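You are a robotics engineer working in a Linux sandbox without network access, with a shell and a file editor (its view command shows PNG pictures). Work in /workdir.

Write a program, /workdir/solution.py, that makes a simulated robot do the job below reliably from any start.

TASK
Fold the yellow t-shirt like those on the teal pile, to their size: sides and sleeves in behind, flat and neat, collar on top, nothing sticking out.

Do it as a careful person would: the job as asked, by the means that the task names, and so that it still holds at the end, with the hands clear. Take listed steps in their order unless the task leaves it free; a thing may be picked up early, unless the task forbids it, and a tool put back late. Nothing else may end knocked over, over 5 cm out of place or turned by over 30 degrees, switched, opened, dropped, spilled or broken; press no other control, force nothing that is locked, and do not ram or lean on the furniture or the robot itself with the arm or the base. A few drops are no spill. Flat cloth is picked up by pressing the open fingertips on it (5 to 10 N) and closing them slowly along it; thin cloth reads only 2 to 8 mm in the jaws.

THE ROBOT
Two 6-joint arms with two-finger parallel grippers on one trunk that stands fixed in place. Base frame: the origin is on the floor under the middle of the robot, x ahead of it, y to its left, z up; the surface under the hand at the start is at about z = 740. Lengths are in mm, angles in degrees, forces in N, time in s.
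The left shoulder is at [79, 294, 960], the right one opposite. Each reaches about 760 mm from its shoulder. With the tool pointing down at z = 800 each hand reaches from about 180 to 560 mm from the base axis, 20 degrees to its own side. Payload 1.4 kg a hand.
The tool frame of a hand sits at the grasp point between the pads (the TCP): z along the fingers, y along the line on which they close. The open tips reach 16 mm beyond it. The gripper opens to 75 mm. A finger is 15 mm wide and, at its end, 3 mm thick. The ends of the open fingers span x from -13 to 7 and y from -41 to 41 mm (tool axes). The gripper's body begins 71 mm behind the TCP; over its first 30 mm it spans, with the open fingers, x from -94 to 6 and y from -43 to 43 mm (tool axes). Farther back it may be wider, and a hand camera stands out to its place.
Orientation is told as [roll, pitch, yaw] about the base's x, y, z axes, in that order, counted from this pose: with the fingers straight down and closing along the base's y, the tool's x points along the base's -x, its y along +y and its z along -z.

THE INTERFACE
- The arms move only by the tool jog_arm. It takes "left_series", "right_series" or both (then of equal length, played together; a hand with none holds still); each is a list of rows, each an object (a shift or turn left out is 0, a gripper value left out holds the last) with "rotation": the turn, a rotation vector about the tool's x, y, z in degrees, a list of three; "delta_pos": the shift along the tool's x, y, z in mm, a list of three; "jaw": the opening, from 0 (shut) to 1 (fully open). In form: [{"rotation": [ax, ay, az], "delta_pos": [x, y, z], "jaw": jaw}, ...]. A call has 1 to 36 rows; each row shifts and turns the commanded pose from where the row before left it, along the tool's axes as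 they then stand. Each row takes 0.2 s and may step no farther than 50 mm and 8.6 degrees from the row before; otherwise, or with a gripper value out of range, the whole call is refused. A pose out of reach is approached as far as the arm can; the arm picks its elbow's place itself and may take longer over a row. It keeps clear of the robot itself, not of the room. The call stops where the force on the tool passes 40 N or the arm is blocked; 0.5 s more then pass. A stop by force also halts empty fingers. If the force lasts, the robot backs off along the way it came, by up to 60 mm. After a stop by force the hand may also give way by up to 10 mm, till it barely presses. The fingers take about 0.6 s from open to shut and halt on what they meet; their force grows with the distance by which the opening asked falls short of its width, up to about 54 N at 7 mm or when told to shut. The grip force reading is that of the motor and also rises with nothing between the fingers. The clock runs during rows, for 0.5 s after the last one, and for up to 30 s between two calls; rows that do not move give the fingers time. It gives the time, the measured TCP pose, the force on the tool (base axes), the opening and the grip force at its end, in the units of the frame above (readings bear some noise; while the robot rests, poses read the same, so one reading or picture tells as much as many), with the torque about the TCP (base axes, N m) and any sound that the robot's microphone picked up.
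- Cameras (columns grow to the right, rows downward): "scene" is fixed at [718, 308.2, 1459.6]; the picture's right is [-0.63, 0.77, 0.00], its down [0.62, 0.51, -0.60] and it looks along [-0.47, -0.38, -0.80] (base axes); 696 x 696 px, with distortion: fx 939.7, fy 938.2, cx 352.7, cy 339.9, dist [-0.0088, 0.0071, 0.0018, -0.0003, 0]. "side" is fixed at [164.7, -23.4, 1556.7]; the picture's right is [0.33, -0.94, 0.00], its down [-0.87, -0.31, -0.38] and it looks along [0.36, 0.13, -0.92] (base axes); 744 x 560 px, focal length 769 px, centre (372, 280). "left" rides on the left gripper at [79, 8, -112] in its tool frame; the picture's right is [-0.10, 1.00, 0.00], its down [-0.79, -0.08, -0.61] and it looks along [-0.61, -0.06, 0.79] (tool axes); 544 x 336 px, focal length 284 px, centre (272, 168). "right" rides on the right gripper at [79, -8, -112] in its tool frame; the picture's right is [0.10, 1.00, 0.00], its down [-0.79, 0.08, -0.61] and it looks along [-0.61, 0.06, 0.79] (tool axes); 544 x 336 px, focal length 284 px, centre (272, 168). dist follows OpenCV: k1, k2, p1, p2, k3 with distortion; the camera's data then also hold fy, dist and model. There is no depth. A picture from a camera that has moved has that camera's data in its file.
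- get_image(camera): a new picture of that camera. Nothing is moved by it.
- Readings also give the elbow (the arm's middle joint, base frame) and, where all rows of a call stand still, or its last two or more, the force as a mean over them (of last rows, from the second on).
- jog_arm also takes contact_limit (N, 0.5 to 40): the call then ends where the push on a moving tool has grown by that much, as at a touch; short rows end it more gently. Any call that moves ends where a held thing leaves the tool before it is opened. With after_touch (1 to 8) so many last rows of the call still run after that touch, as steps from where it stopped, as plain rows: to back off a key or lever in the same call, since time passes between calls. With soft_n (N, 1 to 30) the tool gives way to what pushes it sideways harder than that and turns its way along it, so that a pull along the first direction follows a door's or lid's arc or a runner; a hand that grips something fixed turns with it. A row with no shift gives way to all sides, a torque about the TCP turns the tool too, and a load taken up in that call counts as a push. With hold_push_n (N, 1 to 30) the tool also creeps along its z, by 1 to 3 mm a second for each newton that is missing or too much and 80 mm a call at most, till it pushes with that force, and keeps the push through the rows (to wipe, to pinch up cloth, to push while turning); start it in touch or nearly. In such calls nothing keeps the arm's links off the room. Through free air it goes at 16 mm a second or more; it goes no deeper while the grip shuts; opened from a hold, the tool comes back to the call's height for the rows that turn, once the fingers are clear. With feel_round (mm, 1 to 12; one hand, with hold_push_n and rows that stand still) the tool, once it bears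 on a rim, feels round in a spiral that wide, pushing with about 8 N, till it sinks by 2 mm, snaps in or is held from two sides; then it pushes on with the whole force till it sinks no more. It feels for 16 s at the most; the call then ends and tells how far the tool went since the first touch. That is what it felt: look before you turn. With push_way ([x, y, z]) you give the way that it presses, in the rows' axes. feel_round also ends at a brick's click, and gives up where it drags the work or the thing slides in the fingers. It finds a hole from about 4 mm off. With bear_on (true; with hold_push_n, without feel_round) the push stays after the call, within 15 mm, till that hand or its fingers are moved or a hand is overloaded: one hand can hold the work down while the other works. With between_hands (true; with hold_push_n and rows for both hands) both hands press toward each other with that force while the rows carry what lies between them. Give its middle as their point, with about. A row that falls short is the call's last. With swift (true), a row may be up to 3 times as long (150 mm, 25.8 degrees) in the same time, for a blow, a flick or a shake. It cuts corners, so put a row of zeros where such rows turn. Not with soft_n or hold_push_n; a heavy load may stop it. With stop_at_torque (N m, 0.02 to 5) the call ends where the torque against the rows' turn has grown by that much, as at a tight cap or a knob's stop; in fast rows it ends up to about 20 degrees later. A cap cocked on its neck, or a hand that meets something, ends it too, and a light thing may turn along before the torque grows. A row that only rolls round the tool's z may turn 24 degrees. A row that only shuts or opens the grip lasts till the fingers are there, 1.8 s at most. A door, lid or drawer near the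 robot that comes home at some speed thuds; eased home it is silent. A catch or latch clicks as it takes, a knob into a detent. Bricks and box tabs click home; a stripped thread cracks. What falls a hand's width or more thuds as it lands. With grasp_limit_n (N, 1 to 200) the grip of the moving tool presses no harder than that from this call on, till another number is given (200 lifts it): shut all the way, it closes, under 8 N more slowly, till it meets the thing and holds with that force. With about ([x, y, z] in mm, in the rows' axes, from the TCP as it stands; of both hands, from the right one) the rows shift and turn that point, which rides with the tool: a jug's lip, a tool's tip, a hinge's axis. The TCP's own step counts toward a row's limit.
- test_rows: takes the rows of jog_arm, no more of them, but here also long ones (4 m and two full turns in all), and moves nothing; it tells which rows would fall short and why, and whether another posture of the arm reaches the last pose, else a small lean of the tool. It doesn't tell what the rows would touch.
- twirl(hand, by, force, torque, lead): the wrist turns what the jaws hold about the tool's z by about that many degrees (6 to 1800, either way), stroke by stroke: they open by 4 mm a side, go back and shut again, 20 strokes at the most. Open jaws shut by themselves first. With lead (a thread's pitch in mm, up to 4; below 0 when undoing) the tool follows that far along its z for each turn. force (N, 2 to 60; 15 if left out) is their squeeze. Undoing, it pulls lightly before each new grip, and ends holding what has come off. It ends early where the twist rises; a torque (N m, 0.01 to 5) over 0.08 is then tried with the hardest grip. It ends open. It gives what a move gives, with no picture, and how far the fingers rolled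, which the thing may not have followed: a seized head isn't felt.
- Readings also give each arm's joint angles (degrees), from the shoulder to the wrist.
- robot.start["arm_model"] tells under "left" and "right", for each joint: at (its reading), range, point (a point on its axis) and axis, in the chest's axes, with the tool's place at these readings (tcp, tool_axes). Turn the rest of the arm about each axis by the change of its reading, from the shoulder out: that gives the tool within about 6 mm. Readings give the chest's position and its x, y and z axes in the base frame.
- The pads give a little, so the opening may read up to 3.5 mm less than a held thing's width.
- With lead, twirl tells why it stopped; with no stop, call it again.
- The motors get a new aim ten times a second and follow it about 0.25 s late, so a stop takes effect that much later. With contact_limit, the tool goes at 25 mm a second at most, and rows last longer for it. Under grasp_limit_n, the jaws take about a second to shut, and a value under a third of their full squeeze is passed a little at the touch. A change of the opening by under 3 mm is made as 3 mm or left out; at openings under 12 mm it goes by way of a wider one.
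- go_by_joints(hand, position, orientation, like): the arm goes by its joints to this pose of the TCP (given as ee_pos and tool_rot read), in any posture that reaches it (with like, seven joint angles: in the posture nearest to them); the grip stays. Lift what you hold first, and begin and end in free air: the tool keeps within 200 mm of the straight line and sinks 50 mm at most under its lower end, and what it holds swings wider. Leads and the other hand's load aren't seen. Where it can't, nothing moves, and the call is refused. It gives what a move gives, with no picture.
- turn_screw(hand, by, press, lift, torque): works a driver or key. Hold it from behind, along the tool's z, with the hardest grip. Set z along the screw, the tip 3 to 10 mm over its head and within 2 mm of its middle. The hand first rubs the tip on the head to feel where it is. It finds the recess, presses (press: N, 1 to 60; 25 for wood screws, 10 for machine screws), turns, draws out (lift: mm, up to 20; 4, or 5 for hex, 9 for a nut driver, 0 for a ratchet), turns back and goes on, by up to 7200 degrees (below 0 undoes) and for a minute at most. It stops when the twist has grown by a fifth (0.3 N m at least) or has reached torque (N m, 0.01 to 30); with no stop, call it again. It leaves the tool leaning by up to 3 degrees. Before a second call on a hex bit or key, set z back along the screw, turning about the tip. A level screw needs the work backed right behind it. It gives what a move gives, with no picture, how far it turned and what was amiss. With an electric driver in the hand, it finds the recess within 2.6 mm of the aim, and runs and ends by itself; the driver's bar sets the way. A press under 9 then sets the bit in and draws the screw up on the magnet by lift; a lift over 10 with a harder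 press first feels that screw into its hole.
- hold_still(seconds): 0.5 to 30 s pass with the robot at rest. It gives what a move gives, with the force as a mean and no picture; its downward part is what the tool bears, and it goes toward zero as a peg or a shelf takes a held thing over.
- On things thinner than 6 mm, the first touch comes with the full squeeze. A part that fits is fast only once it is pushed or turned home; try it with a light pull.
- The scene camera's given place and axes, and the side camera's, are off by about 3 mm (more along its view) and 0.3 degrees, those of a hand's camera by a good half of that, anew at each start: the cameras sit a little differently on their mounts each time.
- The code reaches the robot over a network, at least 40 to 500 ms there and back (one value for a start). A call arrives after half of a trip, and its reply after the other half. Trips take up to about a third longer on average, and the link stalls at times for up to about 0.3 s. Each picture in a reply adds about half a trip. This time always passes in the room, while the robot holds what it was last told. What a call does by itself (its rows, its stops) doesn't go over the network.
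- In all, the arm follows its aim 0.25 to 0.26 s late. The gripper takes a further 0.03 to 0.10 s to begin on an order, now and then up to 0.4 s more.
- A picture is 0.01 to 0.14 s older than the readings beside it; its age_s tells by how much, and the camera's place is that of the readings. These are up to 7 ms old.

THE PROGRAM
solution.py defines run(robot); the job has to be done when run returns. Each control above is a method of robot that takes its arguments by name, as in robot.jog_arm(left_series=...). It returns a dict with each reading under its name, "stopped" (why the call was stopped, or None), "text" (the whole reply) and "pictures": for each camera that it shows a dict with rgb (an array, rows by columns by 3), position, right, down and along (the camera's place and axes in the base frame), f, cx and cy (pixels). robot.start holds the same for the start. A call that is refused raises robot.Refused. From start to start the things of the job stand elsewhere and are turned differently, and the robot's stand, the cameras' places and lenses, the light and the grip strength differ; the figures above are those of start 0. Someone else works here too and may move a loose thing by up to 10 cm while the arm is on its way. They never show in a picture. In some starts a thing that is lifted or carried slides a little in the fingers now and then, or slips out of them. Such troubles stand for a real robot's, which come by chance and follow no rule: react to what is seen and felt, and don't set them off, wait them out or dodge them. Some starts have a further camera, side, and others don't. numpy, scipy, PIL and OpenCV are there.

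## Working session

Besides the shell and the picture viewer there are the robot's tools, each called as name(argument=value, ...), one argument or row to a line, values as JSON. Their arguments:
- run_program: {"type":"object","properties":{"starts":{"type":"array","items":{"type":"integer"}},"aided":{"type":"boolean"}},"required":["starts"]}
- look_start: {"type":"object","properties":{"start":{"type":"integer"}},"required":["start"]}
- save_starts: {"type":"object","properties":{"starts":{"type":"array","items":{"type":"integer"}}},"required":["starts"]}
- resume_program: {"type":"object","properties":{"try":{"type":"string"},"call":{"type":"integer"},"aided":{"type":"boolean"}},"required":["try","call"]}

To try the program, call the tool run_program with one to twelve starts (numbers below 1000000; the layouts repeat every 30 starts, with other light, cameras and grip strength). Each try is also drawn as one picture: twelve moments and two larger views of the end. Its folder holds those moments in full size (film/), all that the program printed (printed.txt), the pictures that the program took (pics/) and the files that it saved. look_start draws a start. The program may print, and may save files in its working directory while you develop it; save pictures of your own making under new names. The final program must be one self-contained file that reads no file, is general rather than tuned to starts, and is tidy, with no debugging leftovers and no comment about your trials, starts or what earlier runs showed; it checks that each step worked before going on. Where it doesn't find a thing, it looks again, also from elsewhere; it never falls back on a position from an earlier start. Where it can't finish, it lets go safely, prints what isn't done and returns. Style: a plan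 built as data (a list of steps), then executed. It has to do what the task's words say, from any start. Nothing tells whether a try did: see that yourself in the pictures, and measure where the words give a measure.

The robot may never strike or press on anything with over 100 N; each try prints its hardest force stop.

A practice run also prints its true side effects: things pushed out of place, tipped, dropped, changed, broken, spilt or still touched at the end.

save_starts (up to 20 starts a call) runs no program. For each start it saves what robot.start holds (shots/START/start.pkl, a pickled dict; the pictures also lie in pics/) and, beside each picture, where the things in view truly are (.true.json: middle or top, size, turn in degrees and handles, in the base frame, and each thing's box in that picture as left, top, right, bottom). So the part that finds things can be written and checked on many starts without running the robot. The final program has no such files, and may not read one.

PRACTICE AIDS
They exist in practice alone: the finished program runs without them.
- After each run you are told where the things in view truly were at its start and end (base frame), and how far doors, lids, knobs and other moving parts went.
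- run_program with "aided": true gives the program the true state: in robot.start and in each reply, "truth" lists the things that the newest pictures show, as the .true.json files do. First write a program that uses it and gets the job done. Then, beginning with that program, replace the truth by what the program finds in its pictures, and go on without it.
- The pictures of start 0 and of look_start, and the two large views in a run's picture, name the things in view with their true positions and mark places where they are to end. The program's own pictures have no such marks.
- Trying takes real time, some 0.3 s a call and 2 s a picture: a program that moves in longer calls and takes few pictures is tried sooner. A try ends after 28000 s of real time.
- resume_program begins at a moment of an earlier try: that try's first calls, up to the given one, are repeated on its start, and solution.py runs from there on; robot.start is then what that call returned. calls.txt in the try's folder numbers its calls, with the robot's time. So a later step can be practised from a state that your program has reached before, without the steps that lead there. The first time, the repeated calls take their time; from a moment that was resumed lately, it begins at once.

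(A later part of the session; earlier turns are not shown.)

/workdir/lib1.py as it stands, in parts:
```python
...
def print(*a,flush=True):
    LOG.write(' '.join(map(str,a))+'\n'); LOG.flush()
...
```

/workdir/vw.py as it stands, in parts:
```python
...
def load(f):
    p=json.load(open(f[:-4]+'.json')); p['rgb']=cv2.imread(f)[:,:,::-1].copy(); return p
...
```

```bash
cd /workdir && ls && cat lib1.py && cat e3.py && cat e4.py && cat mk.py
```

```text
e1.py
e2.py
e3.py
e4.py
geo.py
kin.py
lib0.py
lib1.py
mk.py
montage.py
ms.py
pics
runs
shots
solution.py
start0
tmpl.py
view
vw.py
import time, pickle
import numpy as np, cv2
from scipy.spatial.transform import Rotation as Rot
R0=np.diag([-1.,1,-1]); UP=np.array([0,0,1.]); TZ=740.; TIP=np.array([0,0,16.])
SG={'left':1,'right':-1}
LOG=open('log.txt','w')
def print(*a,flush=True):
    LOG.write(' '.join(map(str,a))+'\n'); LOG.flush()
def rpy(r,p,y): return Rot.from_euler('xyz',[r,p,y],degrees=True).as_matrix()@R0
def rot(ax,deg): return Rot.from_rotvec(np.asarray(ax,float)/np.linalg.norm(ax)*deg,degrees=True).as_matrix()
def unit(v): v=np.asarray(v,float); return v/np.linalg.norm(v)
def project(p, P):
    d=np.asarray(P,float)-np.asarray(p['position'])
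    z=d@np.asarray(p['along']); x=d@np.asarray(p['right'])/z; y=d@np.asarray(p['down'])/z
    if p.get('dist') is not None:
        k1,k2,p1,p2,k3=p['dist']; r2=x*x+y*y; k=1+k1*r2+k2*r2*r2+k3*r2**3
        x,y=x*k+2*p1*x*y+p2*(r2+2*x*x), y*k+p1*(r2+2*y*y)+2*p2*x*y
    return p['f']*x+p['cx'], p.get('fy',p['f'])*y+p['cy'], z
def yellow(rgb):
    f=rgb.astype(np.float32); return (np.minimum(f[...,0],1.35*f[...,1])-f[...,2])/(f.sum(-1)+25)
class Bot:
    """positions are fingertip positions"""
    def __init__(s,robot):
        s.r=robot; s.last=robot.start; s.t0=time.time(); s.n=0
        s.R={h:rpy(*robot.start[h+'_tool_rot']) for h in SG}
        s.p={h:s.tip(h) for h in SG}
        s.truth=robot.start.get('truth'); s.rec=[]
    def tip(s,h): return np.array(s.last[h+'_ee_pos'],float)+rpy(*s.last[h+'_tool_rot'])@TIP
    def log(s,tag,hs):
        r=s.last
        for h in hs:
            print(f"[{s.n} {time.time()-s.t0:.0f}s t={r['time']:.1f}] {tag} {h[0]} cmd={np.round(s.p[h],1)} tip={np.round(s.tip(h),1)} rot={r[h+'_tool_rot']} F={r[h+'_wrist_force']} w={r[h+'_gripper_width']} g={r[h+'_grip_force']}",r['stopped'] or '',flush=True)
        ex=[l for l in r['text'].split('\n') if l.split(':')[0] not in r and not l.startswith(('left_','right_'))]
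        if ex and not r['stopped']: print('   ',ex)
        s.rec.append((tag,{h:(s.p[h].copy(),s.R[h].copy()) for h in SG},{k:v for k,v in r.items() if k not in('pictures','truth')}))
        pickle.dump(s.rec,open('rec.pkl','wb'))
    def path(s,paths,tag='',**kw):
        n=len(next(iter(paths.values())))
        for a in range(0,n,36):
            args={}
            for h,ps in paths.items():
                rows=[]
                for p,R,j in ps[a:a+36]:
                    d=(p-R@TIP)-(s.p[h]-s.R[h]@TIP)
                    row={'delta_pos':[float(v) for v in s.R[h].T@d],'rotation':[float(v) for v in Rot.from_matrix(s.R[h].T@R).as_rotvec(degrees=True)]}
                    if j is not None: row['jaw']=float(j)/75
                    rows.append(row); s.p[h]=np.array(p,float); s.R[h]=R
                args[h+'_series']=rows
            s.last=s.r.jog_arm(**args,**kw); s.n+=1; s.log(tag,paths)
        return s.last
    def via(s,ways,step=44,jaw=None,tag='',rest=0,**kw):
        n=len(next(iter(ways.values()))); ps={h:[] for h in ways}; cur={h:(s.p[h],s.R[h]) for h in ways}
        for i in range(n):
            m=1; tg={h:(np.array(w[i][0],float),cur[h][1] if w[i][1] is None else w[i][1]) for h,w in ways.items()}
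            for h,(p,R) in tg.items():
                m=max(m,int(np.ceil(np.linalg.norm(p-cur[h][0])/step)),int(np.ceil(np.degrees(Rot.from_matrix(cur[h][1].T@R).magnitude())/8.3)))
            for h,(p,R) in tg.items():
                p0,Ra=cur[h]; v=Rot.from_matrix(Ra.T@R).as_rotvec()
                ps[h]+=[(p0+(p-p0)*k/m, Ra@Rot.from_rotvec(v*k/m).as_matrix(),jaw) for k in range(1,m+1)]
            cur=tg
        for h in ps: ps[h]+=[ps[h][-1]]*rest
        return s.path(ps,tag,**kw)
    def move(s,tg,**kw): return s.via({h:[v] for h,v in tg.items()},**kw)
    def still(s,hs,n,jaw=None,tag='',**kw): return s.path({h:[(s.p[h],s.R[h],jaw)]*n for h in hs},tag,**kw)
    def pic(s,cam):
        r=s.r.get_image(camera=cam); s.n+=1
        if r.get('truth'):
            s.truth=r['truth']
            for t in r['truth']:
                if 'yellow' in t['name']: print(f"[{s.n}] pic {cam}",{k:t[k] for k in t if k not in('name','box','corners')},flush=True)
        return r['pictures'][cam]
    def park(s,hs):
        s.via({h:[(np.r_[s.p[h][:2],max(s.p[h][2],830)],None),([260,SG[h]*480,930],rpy(0,0,SG[h]*30))] for h in hs},tag='park')
        for h in hs:
            if abs(s.tip(h)[2]-s.p[h][2])>4: s.p[h][2]=s.tip(h)[2]
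    def shirt(s):
        t=[t for t in s.truth if 'yellow' in t['name']][0]
        c=np.array(t['own_corners'])[:,:2]; o=(c[0]+c[1])/2; v=unit((c[1]-c[0])+(c[2]-c[3]))
        return np.r_[o,TZ],np.array([v[1],-v[0],0]),np.r_[v,0]
    def edge(s,h,e,n):
        """outward offset of the cloth's edge from the tip; e along the edge (away from robot), n outward"""
        p=s.pic(h); tip=s.tip(h); o=np.r_[tip[:2],TZ+3]
        A,B=np.meshgrid(np.arange(-16,-3,1.),np.arange(-40,40,.5),indexing='ij')
        u,v,_=project(p,o+A[...,None]*e+B[...,None]*n)
        y=cv2.remap(yellow(p['rgb']),u.astype('f'),v.astype('f'),cv2.INTER_LINEAR)>0.2
        last=np.array([B[0][np.nonzero(r)[0][-1]] if r.any() else np.nan for r in y])
        print('edge',last); return np.nanmedian(last)
    def grab(s,h,G,e,n,R,opening=28,inset=16,push=7,keep=1.0,pics=True):
        """G: point of the edge. inner finger face `inset` inside the edge."""
        c=G+n*(opening/2-inset)
        s.via({h:[(np.r_[c[:2],TZ+60],R),(np.r_[c[:2],TZ+12],R)]},jaw=opening,tag='hover',step=40)
        off=s.edge(h,e,n); d=off+opening/2-inset
        if not np.isfinite(d): d=0
        d=np.clip(d,-15,15)
        s.move({h:(s.p[h]+n*d-UP*(s.tip(h)[2]-TZ-6),None)},tag='aim %.1f'%d)
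        pw=[float(x) for x in R.T@-UP]
        s.still([h],4,tag='press',hold_push_n=push,push_way=pw)
        t0=s.tip(h); off=s.edge(h,e,n); print('inset is',off+opening/2)
        k=int(opening//4); p0=s.p[h].copy()
        ps=[(p0-n*keep*(opening-4)/2*min(1,i/(k-1)),R,opening*(1-i/k)) for i in range(1,k+1)]
        s.path({h:ps+[ps[-1]]},tag='pinch',hold_push_n=push,push_way=pw)
        s.p[h][2]=s.tip(h)[2]-8
        if pics: s.pic(h)
        return off+opening/2
def tool(e,f):
    e=unit(e); f=unit(f-e*(f@e)); x=-e; return np.c_[x,np.cross(f,x),f]
def arc(b,h,u,n0,travel,e0,roll=30,tilt1=0,pw=1.4,top=0.92,zend=12,ds=0,N=12,tilt0=0):
    """carry the pinch over the fold; u the fold's direction, n0 outward, travel the way across"""
    p0=b.tip(h); z0=p0[2]; base=b.p[h].copy(); r=travel/2; out=[]
    sg=np.sign(np.cross(u,n0)[2])
    for i in range(1,N+1):
        th=np.pi*i/N; c,sn=np.cos(th),np.sin(th); k=(abs(c)**pw+abs(sn)**pw)**(-1/pw)
        w=r*k*c; z=r*top*k*sn+zend*i/N
        e=rot(u,sg*np.degrees(th))@e0
        f=rot(e,sg*roll*min(1,1.5*i/N))@-UP
        R=tool(e,f); R=R@rot([0,1,0],-(tilt0+(tilt1-tilt0)*i/N))
        out.append((np.r_[(base+n0*(w-r)+u*ds*i/N)[:2],z0+z],R))
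    return out
VAR={}
def down(b,h): return [float(x) for x in b.R[h].T@-UP]
def unload(b,hs,dz=26,lat=None):
    b.move({h:(b.p[h]+UP*dz+(0 if lat is None else lat),None) for h in hs},tag='unload',step=13)
    for h in hs: b.p[h][2]=b.tip(h)[2]+3
def drag(b,fr,goal):
    o,u,v=fr; R={h:tool(u,-UP) for h in SG}
    P={h:o+110*u+105*SG[h]*v for h in SG}
    b.via({h:[(P[h]+UP*60,R[h]),(P[h]+UP*8,R[h])] for h in SG},jaw=40,tag='hover')
    b.still(SG,4,tag='press',hold_push_n=4)
    Q={h:np.r_[goal,TZ]+np.array([110,105*SG[h],0]) for h in SG}
    b.move({h:(np.r_[Q[h][:2],b.p[h][2]],rpy(0,0,0)) for h in SG},step=10,tag='drag',hold_push_n=4)
    unload(b,SG,40)
def sleeve(b,h,fr,k):
    o,u,v=fr; n=v*SG[h]; a=o+215*u+186*n; c=o+295*u+237*n; e=unit(c-a); m=np.cross(UP,e)*SG[h]; G=a+(c-a)*k['A']
    b.grab(h,G,e,m,tool(e,-UP),k['opening'],k['inset'],pics=False)
    t=(G-o)@n; p0=b.p[h].copy(); z0=b.tip(h)[2]
    unload(b,[h],30,-n*6)
    r=t-90-k['eat']; out=[]; N=12; pw=k['pw']
    for i in range(2,N+1):
        th=np.pi*i/N; c,sn=np.cos(th),np.sin(th); q=(abs(c)**pw+abs(sn)**pw)**(-1/pw)
        ee=rot(u,SG[h]*np.degrees(th))@e
        R=tool(ee,-UP)@rot([0,1,0],-18*i/N)
        out.append((np.r_[(p0+n*(r*q*c-r)+u*k['ds']*min(1,2*i/N))[:2],z0+r*k['top']*q*sn+k['zend']*i/N],R))
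    b.via({h:out},tag='arc',step=30)
    b.path({h:[(b.p[h],b.R[h],22)]},tag='open')
    b.via({h:[(b.p[h]+UP*15-n*15,None),(b.p[h]+UP*70-n*20,None)]},tag='off',step=25)
def mask(b):
    p=b.pic('side'); X,Y=np.meshgrid(np.arange(150,760,1.),np.arange(-300,330,1.),indexing='ij')
    u,v,_=project(p,np.dstack([X,Y,np.full_like(X,746)]))
    m=cv2.remap(yellow(p['rgb']),u.astype('f'),v.astype('f'),cv2.INTER_LINEAR)>0.2
    c=max(cv2.findContours(m.astype('u1'),cv2.RETR_EXTERNAL,cv2.CHAIN_APPROX_NONE)[0],key=cv2.contourArea)[:,0]
    return np.c_[c[:,1]+150.,c[:,0]-300.]
def strip(c):
    x0,x1=c[:,0].min(),c[:,0].max(); mid=c[(c[:,0]>x0+40)&(c[:,0]<x1-55)]; cl=np.polyfit(mid[:,0],mid[:,1],1)
    sd=mid[:,1]>np.polyval(cl,mid[:,0]); L=np.polyfit(*mid[sd].T,1); Rr=np.polyfit(*mid[~sd].T,1); cl=(L+Rr)/2
    u=unit([1,cl[0],0]); v=np.cross(UP,u); o=np.array([0,cl[1],TZ]); s=(c-o[:2])@u[:2]; t=(c-o[:2])@v[:2]
    s0=np.median(s[(abs(t)<40)&(s<s.mean())]); o=o+s0*u; s-=s0
    w=lambda a:(round(t[abs(s-a)<3].max()),round(t[abs(s-a)<3].min()))
    tips=[(round(s[q].max()),round(t[q][s[q].argmax()])) for q in (t>0,t<0)]
    print('STRIP',np.round(o[:2]),round(np.degrees(np.arctan(cl[0])),1),'w',[w(a) for a in (20,120,220,340)],'tips',tips)
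    return o,u,v,s,t
def half(b,k):
    o,u,v,s,t=strip(mask(b)); L=s.max(); sg=L-k['back']; P={}; R={}; M={}
    for h in SG:
        n=v*SG[h]; tt=(t*SG[h])[abs(s-(L-45))<3].max(); e=rot(UP,-SG[h]*k['yaw'])@u; M[h]=np.cross(UP,e)*SG[h]
        P[h]=o+sg*u+n*(tt-k['tin']); R[h]=tool(e,-UP)@rot([0,1,0],-k['tilt'])
    op=k['op2']
    b.via({h:[(P[h]+UP*90-u*100+v*SG[h]*60,R[h]),(P[h]+UP*50,R[h]),(P[h]+UP*20,R[h])] for h in SG},jaw=op,tag='hover')
    b.move({h:(b.p[h]+np.r_[(P[h]-b.tip(h))[:2],TZ+14-b.tip(h)[2]],None) for h in SG},tag='aim')
    pw=[float(np.sin(np.radians(k['tilt']))),0,float(np.cos(np.radians(k['tilt'])))]; print(pw,down(b,'left'))
    b.still(SG,6,tag='press',hold_push_n=7,push_way=pw)
    b.pic('left'); b.pic('right')
    n=int(op//5); b.path({h:[(b.p[h]-M[h]*(op-8)/2*0.5*min(1,i/(n-1)),R[h],max(0,op*(1-i/n))) for i in range(1,n+2)] for h in SG},tag='pinch',hold_push_n=7,push_way=pw)
    b.pic('left'); b.pic('side')
    p0={h:b.p[h].copy() for h in SG}
    unload(b,SG,45,-u*8)
    r=(sg-(L-sg-k['over']))/2; N=14; pw=k['pw2']; out={h:[] for h in SG}
    for i in range(2,N+1):
        th=np.pi*i/N; c,sn=np.cos(th),np.sin(th); q=(abs(c)**pw+abs(sn)**pw)**(-1/pw)
        for h in SG:
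            e=rot(UP,-SG[h]*(k['yaw']+(k['yaw1']-k['yaw'])*i/N))@u
            out[h].append((np.r_[(p0[h]+u*(r*q*c-r))[:2],TZ+r*k['top2']*q*sn+k['zend2']*i/N],tool(e,-UP)@rot([0,1,0],-(k['tilt']+(k['tilt1']-k['tilt'])*i/N))))
    b.via({h:out[h][:6] for h in SG},tag='arc1',step=30); b.pic('side'); b.pic('scene')
    b.via({h:out[h][6:9] for h in SG},tag='arc2',step=30); b.pic('scene')
    b.via({h:out[h][9:] for h in SG},tag='arc3',step=30); b.pic('side')
    b.still(SG,1,jaw=26,tag='open')
    b.via({h:[(b.p[h]-b.R[h][:,2]*25,None),(b.p[h]-b.R[h][:,2]*25+UP*50+v*SG[h]*30,None)] for h in SG},tag='off',step=25)
def run(robot):
    b=Bot(robot); k=VAR[round(float(robot.start['pictures']['scene']['position'][0]),1)]; print(k)
    drag(b,b.shirt(),[235,0]); b.park(SG); b.pic('side')
    for h in ('left','right'):
        if h=='left': fr=b.shirt()
        else:
            t=[t for t in b.truth if 'yellow' in t['name']][0]; c=np.array(t['own_corners'])[[0,3]]; c[:,2]=TZ
            u=rot(UP,np.degrees(np.arctan2(80,306)))@unit(c[1]-c[0]); v=np.cross(UP,u); fr=(c[0]+150.5*v,u,v)
        sleeve(b,h,fr,k); b.park([h])
        if h=='left': b.pic('side')
    half(b,k); b.park(SG); b.pic('side'); b.pic('scene')
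def pose(h,yaw,tilt,roll=0):
    e=rot(UP,-SG[h]*yaw)@np.array([1.,0,0])
    return tool(e,-UP)@rot([1,0,0],-SG[h]*roll)@rot([0,1,0],-tilt)
def test(b,ways,jaw=20):
    args={}
    for h,w in ways.items():
        p0,Ra=b.p[h],b.R[h]; rows=[]
        for p,R in w:
            p=np.array(p,float); d=(p-R@TIP)-(p0-Ra@TIP)
            rows.append({'delta_pos':[float(v) for v in Ra.T@d],'rotation':[float(v) for v in Rot.from_matrix(Ra.T@R).as_rotvec(degrees=True)],'jaw':jaw/75}); p0,Ra=p,R
        args[h+'_series']=rows
    return b.r.test_rows(**args)
def run(robot):
    b=Bot(robot)
    b.move({h:([400,SG[h]*200,850],pose(h,60,25)) for h in SG},jaw=30,tag='ready')
    first=True
    for x,z,roll in ((630,745,0),(610,745,0),(430,900,0),(300,770,0),(300,770,25),(245,770,0),(245,770,25)):
        for yaw,tilt in ((45,35),(60,35),(70,30),(70,38),(90,30),(90,38),(110,30),(110,38)):
            if x>600 and yaw>90: continue
            r=test(b,{h:[([x,SG[h]*140,z+40],pose(h,yaw,tilt,roll)),([x,SG[h]*70,z],pose(h,yaw,tilt,roll))] for h in SG})
            if first: print({k:v for k,v in r.items()}); first=False
            print(x,z,roll,yaw,tilt,np.round(pose('left',yaw,tilt,roll)[:,2],2),r['text'].replace('\n',' | ')[:330])
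    b.park(SG)
    for P,yaw,tilt in (([330,290,0],0,0),([400,300,0],-30,0),([640,235,0],65,33)):
        R=pose('left',yaw,tilt); P=np.array(P,float)
        b.via({'left':[(P+UP*850,R),(P+UP*760,R)]},jaw=30,tag='hover')
        for z in (745,738,731,724,717,724,731,745,760):
            b.move({'left':(P+UP*z,None)},tag='cal',rest=2)
        b.move({'left':(P+UP*850,None)},tag='up')
import pickle,sys
def mk(files,V):
    d={round(float(pickle.load(open(f'/workdir/shots/{i}/start.pkl','rb'))['pictures']['scene']['position'][0]),1):v for i,v in V.items()}
    assert len(d)==len(V)
    open('/workdir/solution.py','w').write('\n'.join(open('/workdir/'+f).read() for f in files).replace('VAR={}','VAR=%r'%d))
```

```bash
cd /workdir && cat geo.py kin.py tmpl.py vw.py ms.py && ls runs && ls start0/pics
```

```text
import numpy as np, cv2
def project(p, P):
    P=np.asarray(P,float); d=P-np.asarray(p['position'])
    z=d@np.asarray(p['along']); x=d@np.asarray(p['right'])/z; y=d@np.asarray(p['down'])/z
    if p.get('dist') is not None:
        k1,k2,p1,p2,k3=p['dist']; r2=x*x+y*y; k=1+k1*r2+k2*r2*r2+k3*r2**3
        x,y=x*k+2*p1*x*y+p2*(r2+2*x*x), y*k+p1*(r2+2*y*y)+2*p2*x*y
    return p['f']*x+p['cx'], p.get('fy',p['f'])*y+p['cy'], z
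def top(p,z=742,xr=(50,900),yr=(-650,550),res=1.0):
    xs=np.arange(xr[1],xr[0],-res); ys=np.arange(yr[1],yr[0],-res)
    X,Y=np.meshgrid(xs,ys,indexing='ij')
    u,v,d=project(p,np.stack([X,Y,np.full_like(X,z)],-1))
    u[d<=0]=-10
    return cv2.remap(p['rgb'],u.astype(np.float32),v.astype(np.float32),cv2.INTER_LINEAR)
import numpy as np, pickle
from scipy.spatial.transform import Rotation as Rot
R0=np.diag([-1.,1,-1])
def rpy(r,p,y): return Rot.from_euler('xyz',[r,p,y],degrees=True).as_matrix()@R0
class Kin:
    def __init__(s,m,chest=(0,0,960)):
        i=[0,1,3,4,5,6]
        s.at=np.array(m['at'])[i]; s.ax=np.array(m['axis'])[i]; s.pt=np.array(m['point'])[i]+chest; s.rg=np.array(m['range'])[i]
        s.ax/=np.linalg.norm(s.ax,axis=1)[:,None]
        s.tcp=np.array(m['tcp'])+chest; s.R=np.array(m['tool_axes']).T
    def fk(s,q):
        R=np.eye(3); t=np.zeros(3); A=[];P=[]
        for k in range(6):
            A.append(R@s.ax[k]); P.append(R@s.pt[k]+t)
            Q=Rot.from_rotvec(s.ax[k]*np.radians(q[k]-s.at[k])).as_matrix()
            t=t+R@(s.pt[k]-Q@s.pt[k]); R=R@Q
        return R@s.tcp+t, R@s.R, np.array(A), np.array(P)
    def ik(s,p,R,q=None,n=60):
        q=s.at.copy() if q is None else np.array(q,float)
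        for _ in range(n):
            pp,RR,A,P=s.fk(q)
            e=np.r_[p-pp,200*Rot.from_matrix(R@RR.T).as_rotvec()]
            if np.linalg.norm(e)<0.05: break
            J=np.vstack([np.cross(A,pp-P).T,200*A.T])
            d=np.degrees(J.T@np.linalg.solve(J@J.T+25*np.eye(6),e))
            d*=min(1,20/np.abs(d).max())
            q=np.clip(q+d,s.rg[:,0],s.rg[:,1])
        return q,np.linalg.norm(e)
if __name__=='__main__':
    st=pickle.load(open('shots/0/start.pkl','rb'))
    K=Kin(st['arm_model']['left'])
    for tilt in (0,15,25,35,45):
        for r in range(100,760,40):
            q,e=K.ik(np.array([60+r,300,756.]),rpy(0,-tilt,0))
            print(tilt,r,np.round(q),round(e,1))
import pickle,json,glob,numpy as np,cv2
from geo import *
def truth(i):
    for f in glob.glob(f'shots/{i}/pics/*.true.json'):
        for t in json.load(open(f))['things']:
            if 'yellow' in t['name']: return t
def frame(t):
    c=np.array(t['own_corners'])[:,:2]; o=(c[0]+c[1])/2; v=(c[1]-c[0])+(c[2]-c[3]); v/=np.linalg.norm(v); return o,np.array([v[1],-v[0]]),v
if __name__=='__main__':
    import vw
    res=0.5
    S,T=np.meshgrid(np.arange(430,-30,-res),np.arange(270,-270,-res),indexing='ij')
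    out=[]
    for p,t in [(vw.load('runs/005_start12/pics/004_side.png'),truth(12)),(pickle.load(open('shots/16/start.pkl','rb'))['pictures']['side'],truth(16))]:
        o,u,v=frame(t); P=o+S[...,None]*u+T[...,None]*v
        a,b,_=project(p,np.dstack([P,np.full_like(S,743)]))
        im=cv2.remap(p['rgb'],a.astype('f'),b.astype('f'),cv2.INTER_CUBIC)
        f=im.astype(float); y=(f[...,0]-f[...,2])/(f.sum(2)+10)
        m=(y>0.22).astype(np.uint8)
        c=max(cv2.findContours(m,cv2.RETR_EXTERNAL,cv2.CHAIN_APPROX_NONE)[0],key=cv2.contourArea)
        ap=cv2.approxPolyDP(c,2.5,True)[:,0]
        print([(round(430-q[1]*res),round(270-q[0]*res)) for q in ap])
        print([(np.round((np.array(q[:2])-o)@u,1),np.round((np.array(q[:2])-o)@v,1)) for q in t['own_corners']+[t['neck'],t['centre']]])
        out.append(im)
    cv2.imwrite('view/z.png',np.hstack(out)[:,:,::-1])
import sys,json,glob,numpy as np,cv2,os
from geo import *
def load(f):
    p=json.load(open(f[:-4]+'.json')); p['rgb']=cv2.imread(f)[:,:,::-1].copy(); return p
def sheet(run,sel=None,out='view/sheet.png',cols=4,w=450,box=(120,780,-330,400),raw=('left','right')):
    ims=[]
    for f in sorted(glob.glob(run+'/pics/*.png')):
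        n=os.path.basename(f)[:-4]
        if n.startswith('000') and not (sel and n in sel): continue
        if sel and not any(s in n for s in sel): continue
        p=load(f)
        if any(r in n for r in raw): im=p['rgb']
        else: im=top(p,745,box[:2],box[2:],max(box[3]-box[2],box[1]-box[0])/w)
        sc=w/max(im.shape[:2]); im=cv2.resize(im,None,fx=sc,fy=sc,interpolation=cv2.INTER_AREA)
        h=int(w*0.92); c=np.zeros((h,w,3),np.uint8); im=im[:h,:w]; c[:im.shape[0],:im.shape[1]]=im
        cv2.putText(c,n,(5,20),0,0.6,(255,0,255),2); ims.append(c)
    while len(ims)%cols: ims.append(np.zeros_like(ims[0]))
    cv2.imwrite(out,np.vstack([np.hstack(ims[i:i+cols]) for i in range(0,len(ims),cols)])[:,:,::-1])
if __name__=='__main__':
    import argparse
    a=argparse.ArgumentParser(); a.add_argument('run'); a.add_argument('-s',nargs='*'); a.add_argument('-c',type=int,default=4); a.add_argument('-w',type=int,default=450); a.add_argument('-b',nargs=4,type=int,default=(120,780,-330,400)); a.add_argument('-r',nargs='*',default=('left','right')); a.add_argument('-o',default='view/sheet.png')
    a=a.parse_args(); sheet(a.run,a.s,a.o,a.c,a.w,a.b,a.r)
import sys,glob,os,numpy as np,cv2
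from vw import *
def tile(f,w,box,raw):
    p=load(f); n=os.path.basename(f)[:-4]
    if 'left' in n or 'right' in n: im=p['rgb'][0:250,147:397]
    elif any(r in n for r in raw): im=p['rgb']
    else: im=top(p,748,box[:2],box[2:],max(box[3]-box[2],box[1]-box[0])/w)
    sc=w/max(im.shape[:2]); im=cv2.resize(im,None,fx=sc,fy=sc,interpolation=cv2.INTER_AREA if sc<1 else cv2.INTER_CUBIC)
    c=np.zeros((w,w,3),np.uint8); im=im[:w,:w]; c[:im.shape[0],:im.shape[1]]=im
    cv2.putText(c,f.split('/')[1].split('start')[1]+' '+n,(5,18),0,0.55,(255,0,255),2); return c
if __name__=='__main__':
    import argparse
    a=argparse.ArgumentParser(); a.add_argument('runs'); a.add_argument('-s',nargs='*'); a.add_argument('-l',type=int,default=0); a.add_argument('-i',nargs='*',type=int); a.add_argument('-c',type=int,default=0); a.add_argument('-w',type=int,default=400); a.add_argument('-b',nargs=4,type=int,default=(190,730,-240,300)); a.add_argument('-r',nargs='*',default=())
    a=a.parse_args(); rows=[]
    for r in sorted(glob.glob('runs/'+a.runs+'*'),key=lambda r:(r.split('_')[0],int(''.join(c for c in r.split('start')[1].split('_')[0] if c.isdigit())))):
        fs=[f for f in sorted(glob.glob(r+'/pics/*.png')) if not os.path.basename(f).startswith('000') and (not a.s or any(s in os.path.basename(f) for s in a.s))]
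        if a.i: fs=[fs[i] for i in a.i if -len(fs)<=i<len(fs)]
        rows.append([tile(f,a.w,a.b,a.r) for f in fs[-a.l:]])
    if a.c:
        t=sum(rows,[]); rows=[t[i:i+a.c] for i in range(0,len(t),a.c)]
    n=max(map(len,rows))
    cv2.imwrite('view/z.png',np.vstack([np.hstack(r+[np.zeros((a.w,a.w,3),np.uint8)]*(n-len(r))) for r in rows])[:,:,::-1])
002_start1
005_start12
007_start102
007_start42
007_start72
008_start102
008_start12
008_start132
008_start162
008_start192
008_start222
008_start42
008_start72
009_start10
000_left.json
000_left.png
000_right.json
000_right.png
000_scene.json
000_scene.png
000_side.json
000_side.png
```

View /workdir/start0/pics/000_side.png

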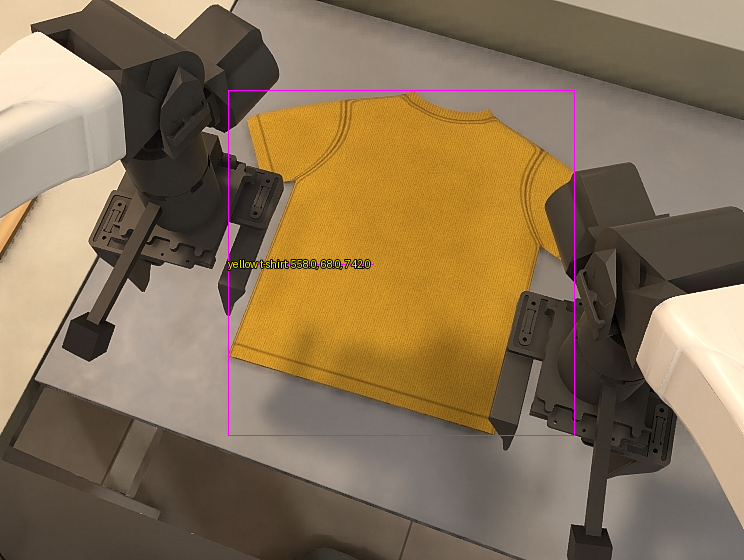

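View /workdir/start0/pics/000_scene.png

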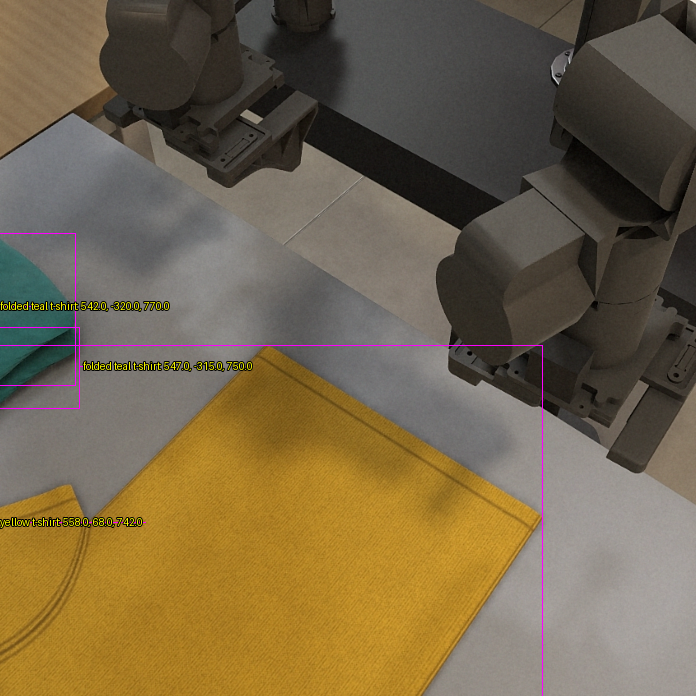

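```bash
cd /workdir && python3 ms.py 008 -s side -i 1 2 -1 -w 260 -c 6 && ls runs/008_start42 runs/008_start42/film runs/008_start42/pics && cat runs/008_start42/printed.txt | tail -20; python3 -c "
import pickle
st=pickle.load(open('shots/0/start.pkl','rb'))
print(st.keys()); print(st['arm_model']); print(st['text'][:3000])"
```

```text
runs/008_start42:
calls.txt
film
film.png
log.txt
pics
printed.txt
solution.py

runs/008_start42/film:
00_0s.png
01_11s.png
02_17s.png
03_30s.png
04_43s.png
05_49s.png
06_63s.png
07_69s.png
08_87s.png
09_90s.png
10_96s.png
11_99s.png

runs/008_start42/pics:
000_left.json
000_left.png
000_right.json
000_right.png
000_scene.json
000_scene.png
000_side.json
000_side.png
008_side.json
008_side.png
010_left.json
010_left.png
014_left.json
014_left.png
024_side.json
024_side.png
026_right.json
026_right.png
030_right.json
030_right.png
040_side.json
040_side.png
045_left.json
045_left.png
046_right.json
046_right.png
049_left.json
049_left.png
050_side.json
050_side.png
054_side.json
054_side.png
055_scene.json
055_scene.png
057_scene.json
057_scene.png
059_side.json
059_side.png
064_side.json
064_side.png
065_scene.json
065_scene.png
dict_keys(['stopped', 'text', 'time', 'left_ee_pos', 'left_tool_rot', 'left_wrist_force', 'left_moment', 'left_gripper_width', 'left_grip_force', 'left_joint angles', 'left_elbow', 'right_ee_pos', 'right_tool_rot', 'right_wrist_force', 'right_moment', 'right_gripper_width', 'right_grip_force', 'right_joint angles', 'right_elbow', 'chest position', 'chest axes', 'pictures', 'arm_model'])
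{'left': {'at': [16.6, 14.09, 0.0, 94.96, 70.76, 90.16, 16.57], 'range': [[-148.0, 173.0], [-88.0, 118.0], [0.0, 0.0], [2.0, 175.0], [-88.0, 88.0], [2.0, 178.0], [-118.0, 118.0]], 'point': [[60.0, 300.0, -40.9], [79.2, 294.3, 0.0], [79.2, 294.3, 0.0], [140.8, 275.9, 256.1], [381.4, 204.1, 232.8], [419.5, 192.8, 158.9], [381.8, 204.1, 123.5]], 'axis': [[0.0, 0.0, -1.0], [0.2857, 0.9583, 0.0], [0.0, 0.0, 0.0], [0.2857, 0.9583, 0.0], [0.2857, 0.9583, 0.0], [0.9583, -0.2857, 0.0033], [-0.004, -0.0017, 1.0]], 'slides': [False, False, False, False, False, False, False], 'tcp': [338.4, 204.4, -7.7], 'tool_axes': [[-1.0, 0.0006, -0.004], [0.0006, 1.0, 0.0017], [0.004, 0.0017, -1.0]]}, 'right': {'at': [31.27, 16.15, 0.0, 92.3, 71.22, 89.62, 31.19], 'range': [[-148.0, 173.0], [-88.0, 118.0], [0.0, 0.0], [2.0, 175.0], [-88.0, 88.0], [2.0, 178.0], [-118.0, 118.0]], 'point': [[60.0, -300.0, -40.9], [77.1, -289.6, 0.0], [77.1, -289.6, 0.0], [139.8, -251.5, 253.6], [354.7, -121.0, 233.0], [388.9, -100.3, 159.2], [355.1, -120.5, 123.7]], 'axis': [[0.0, 0.0, 1.0], [-0.5191, 0.8547, 0.0], [0.0, 0.0, 0.0], [-0.5191, 0.8547, 0.0], [-0.5191, 0.8547, 0.0], [-0.8547, -0.5191, -0.0058], [0.0015, 0.0087, -1.0]], 'slides': [False, False, False, False, False, False, False], 'tcp': [311.3, -119.4, -7.4], 'tool_axes': [[-1.0, -0.0014, -0.0015], [-0.0014, 1.0, 0.0087], [0.0015, 0.0087, -1.0]]}}
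time: 0.0
left_ee_pos: [338.4, 204.6, 952.3]
left_tool_rot: [0.1, -0.2, 0.0]
left_wrist_force: [-0.5, 0.2, 0.3]
left_moment: [0.0, 0.0, -0.01]
left_gripper_width: 74.9
left_grip_force: 0.0
left_joint angles: [16.6, 14.1, 0.0, 95.0, 70.8, 90.2, 16.6]
left_elbow: [141.0, 276.1, 1216.1]
right_ee_pos: [311.2, -119.3, 952.4]
right_tool_rot: [0.5, -0.1, 0.1]
right_wrist_force: [0.0, 0.9, -0.2]
right_moment: [0.02, -0.03, 0.0]
right_gripper_width: 74.9
right_grip_force: 0.1
right_joint angles: [31.3, 16.1, 0.0, 92.3, 71.2, 89.6, 31.2]
right_elbow: [139.9, -250.8, 1214.1]
chest position: [0.0, -0.2, 960.1]
chest axes: [[1.0, 0.0, 0.0], [0.0, 1.0, 0.0], [0.0, 0.0, 1.0]]
```

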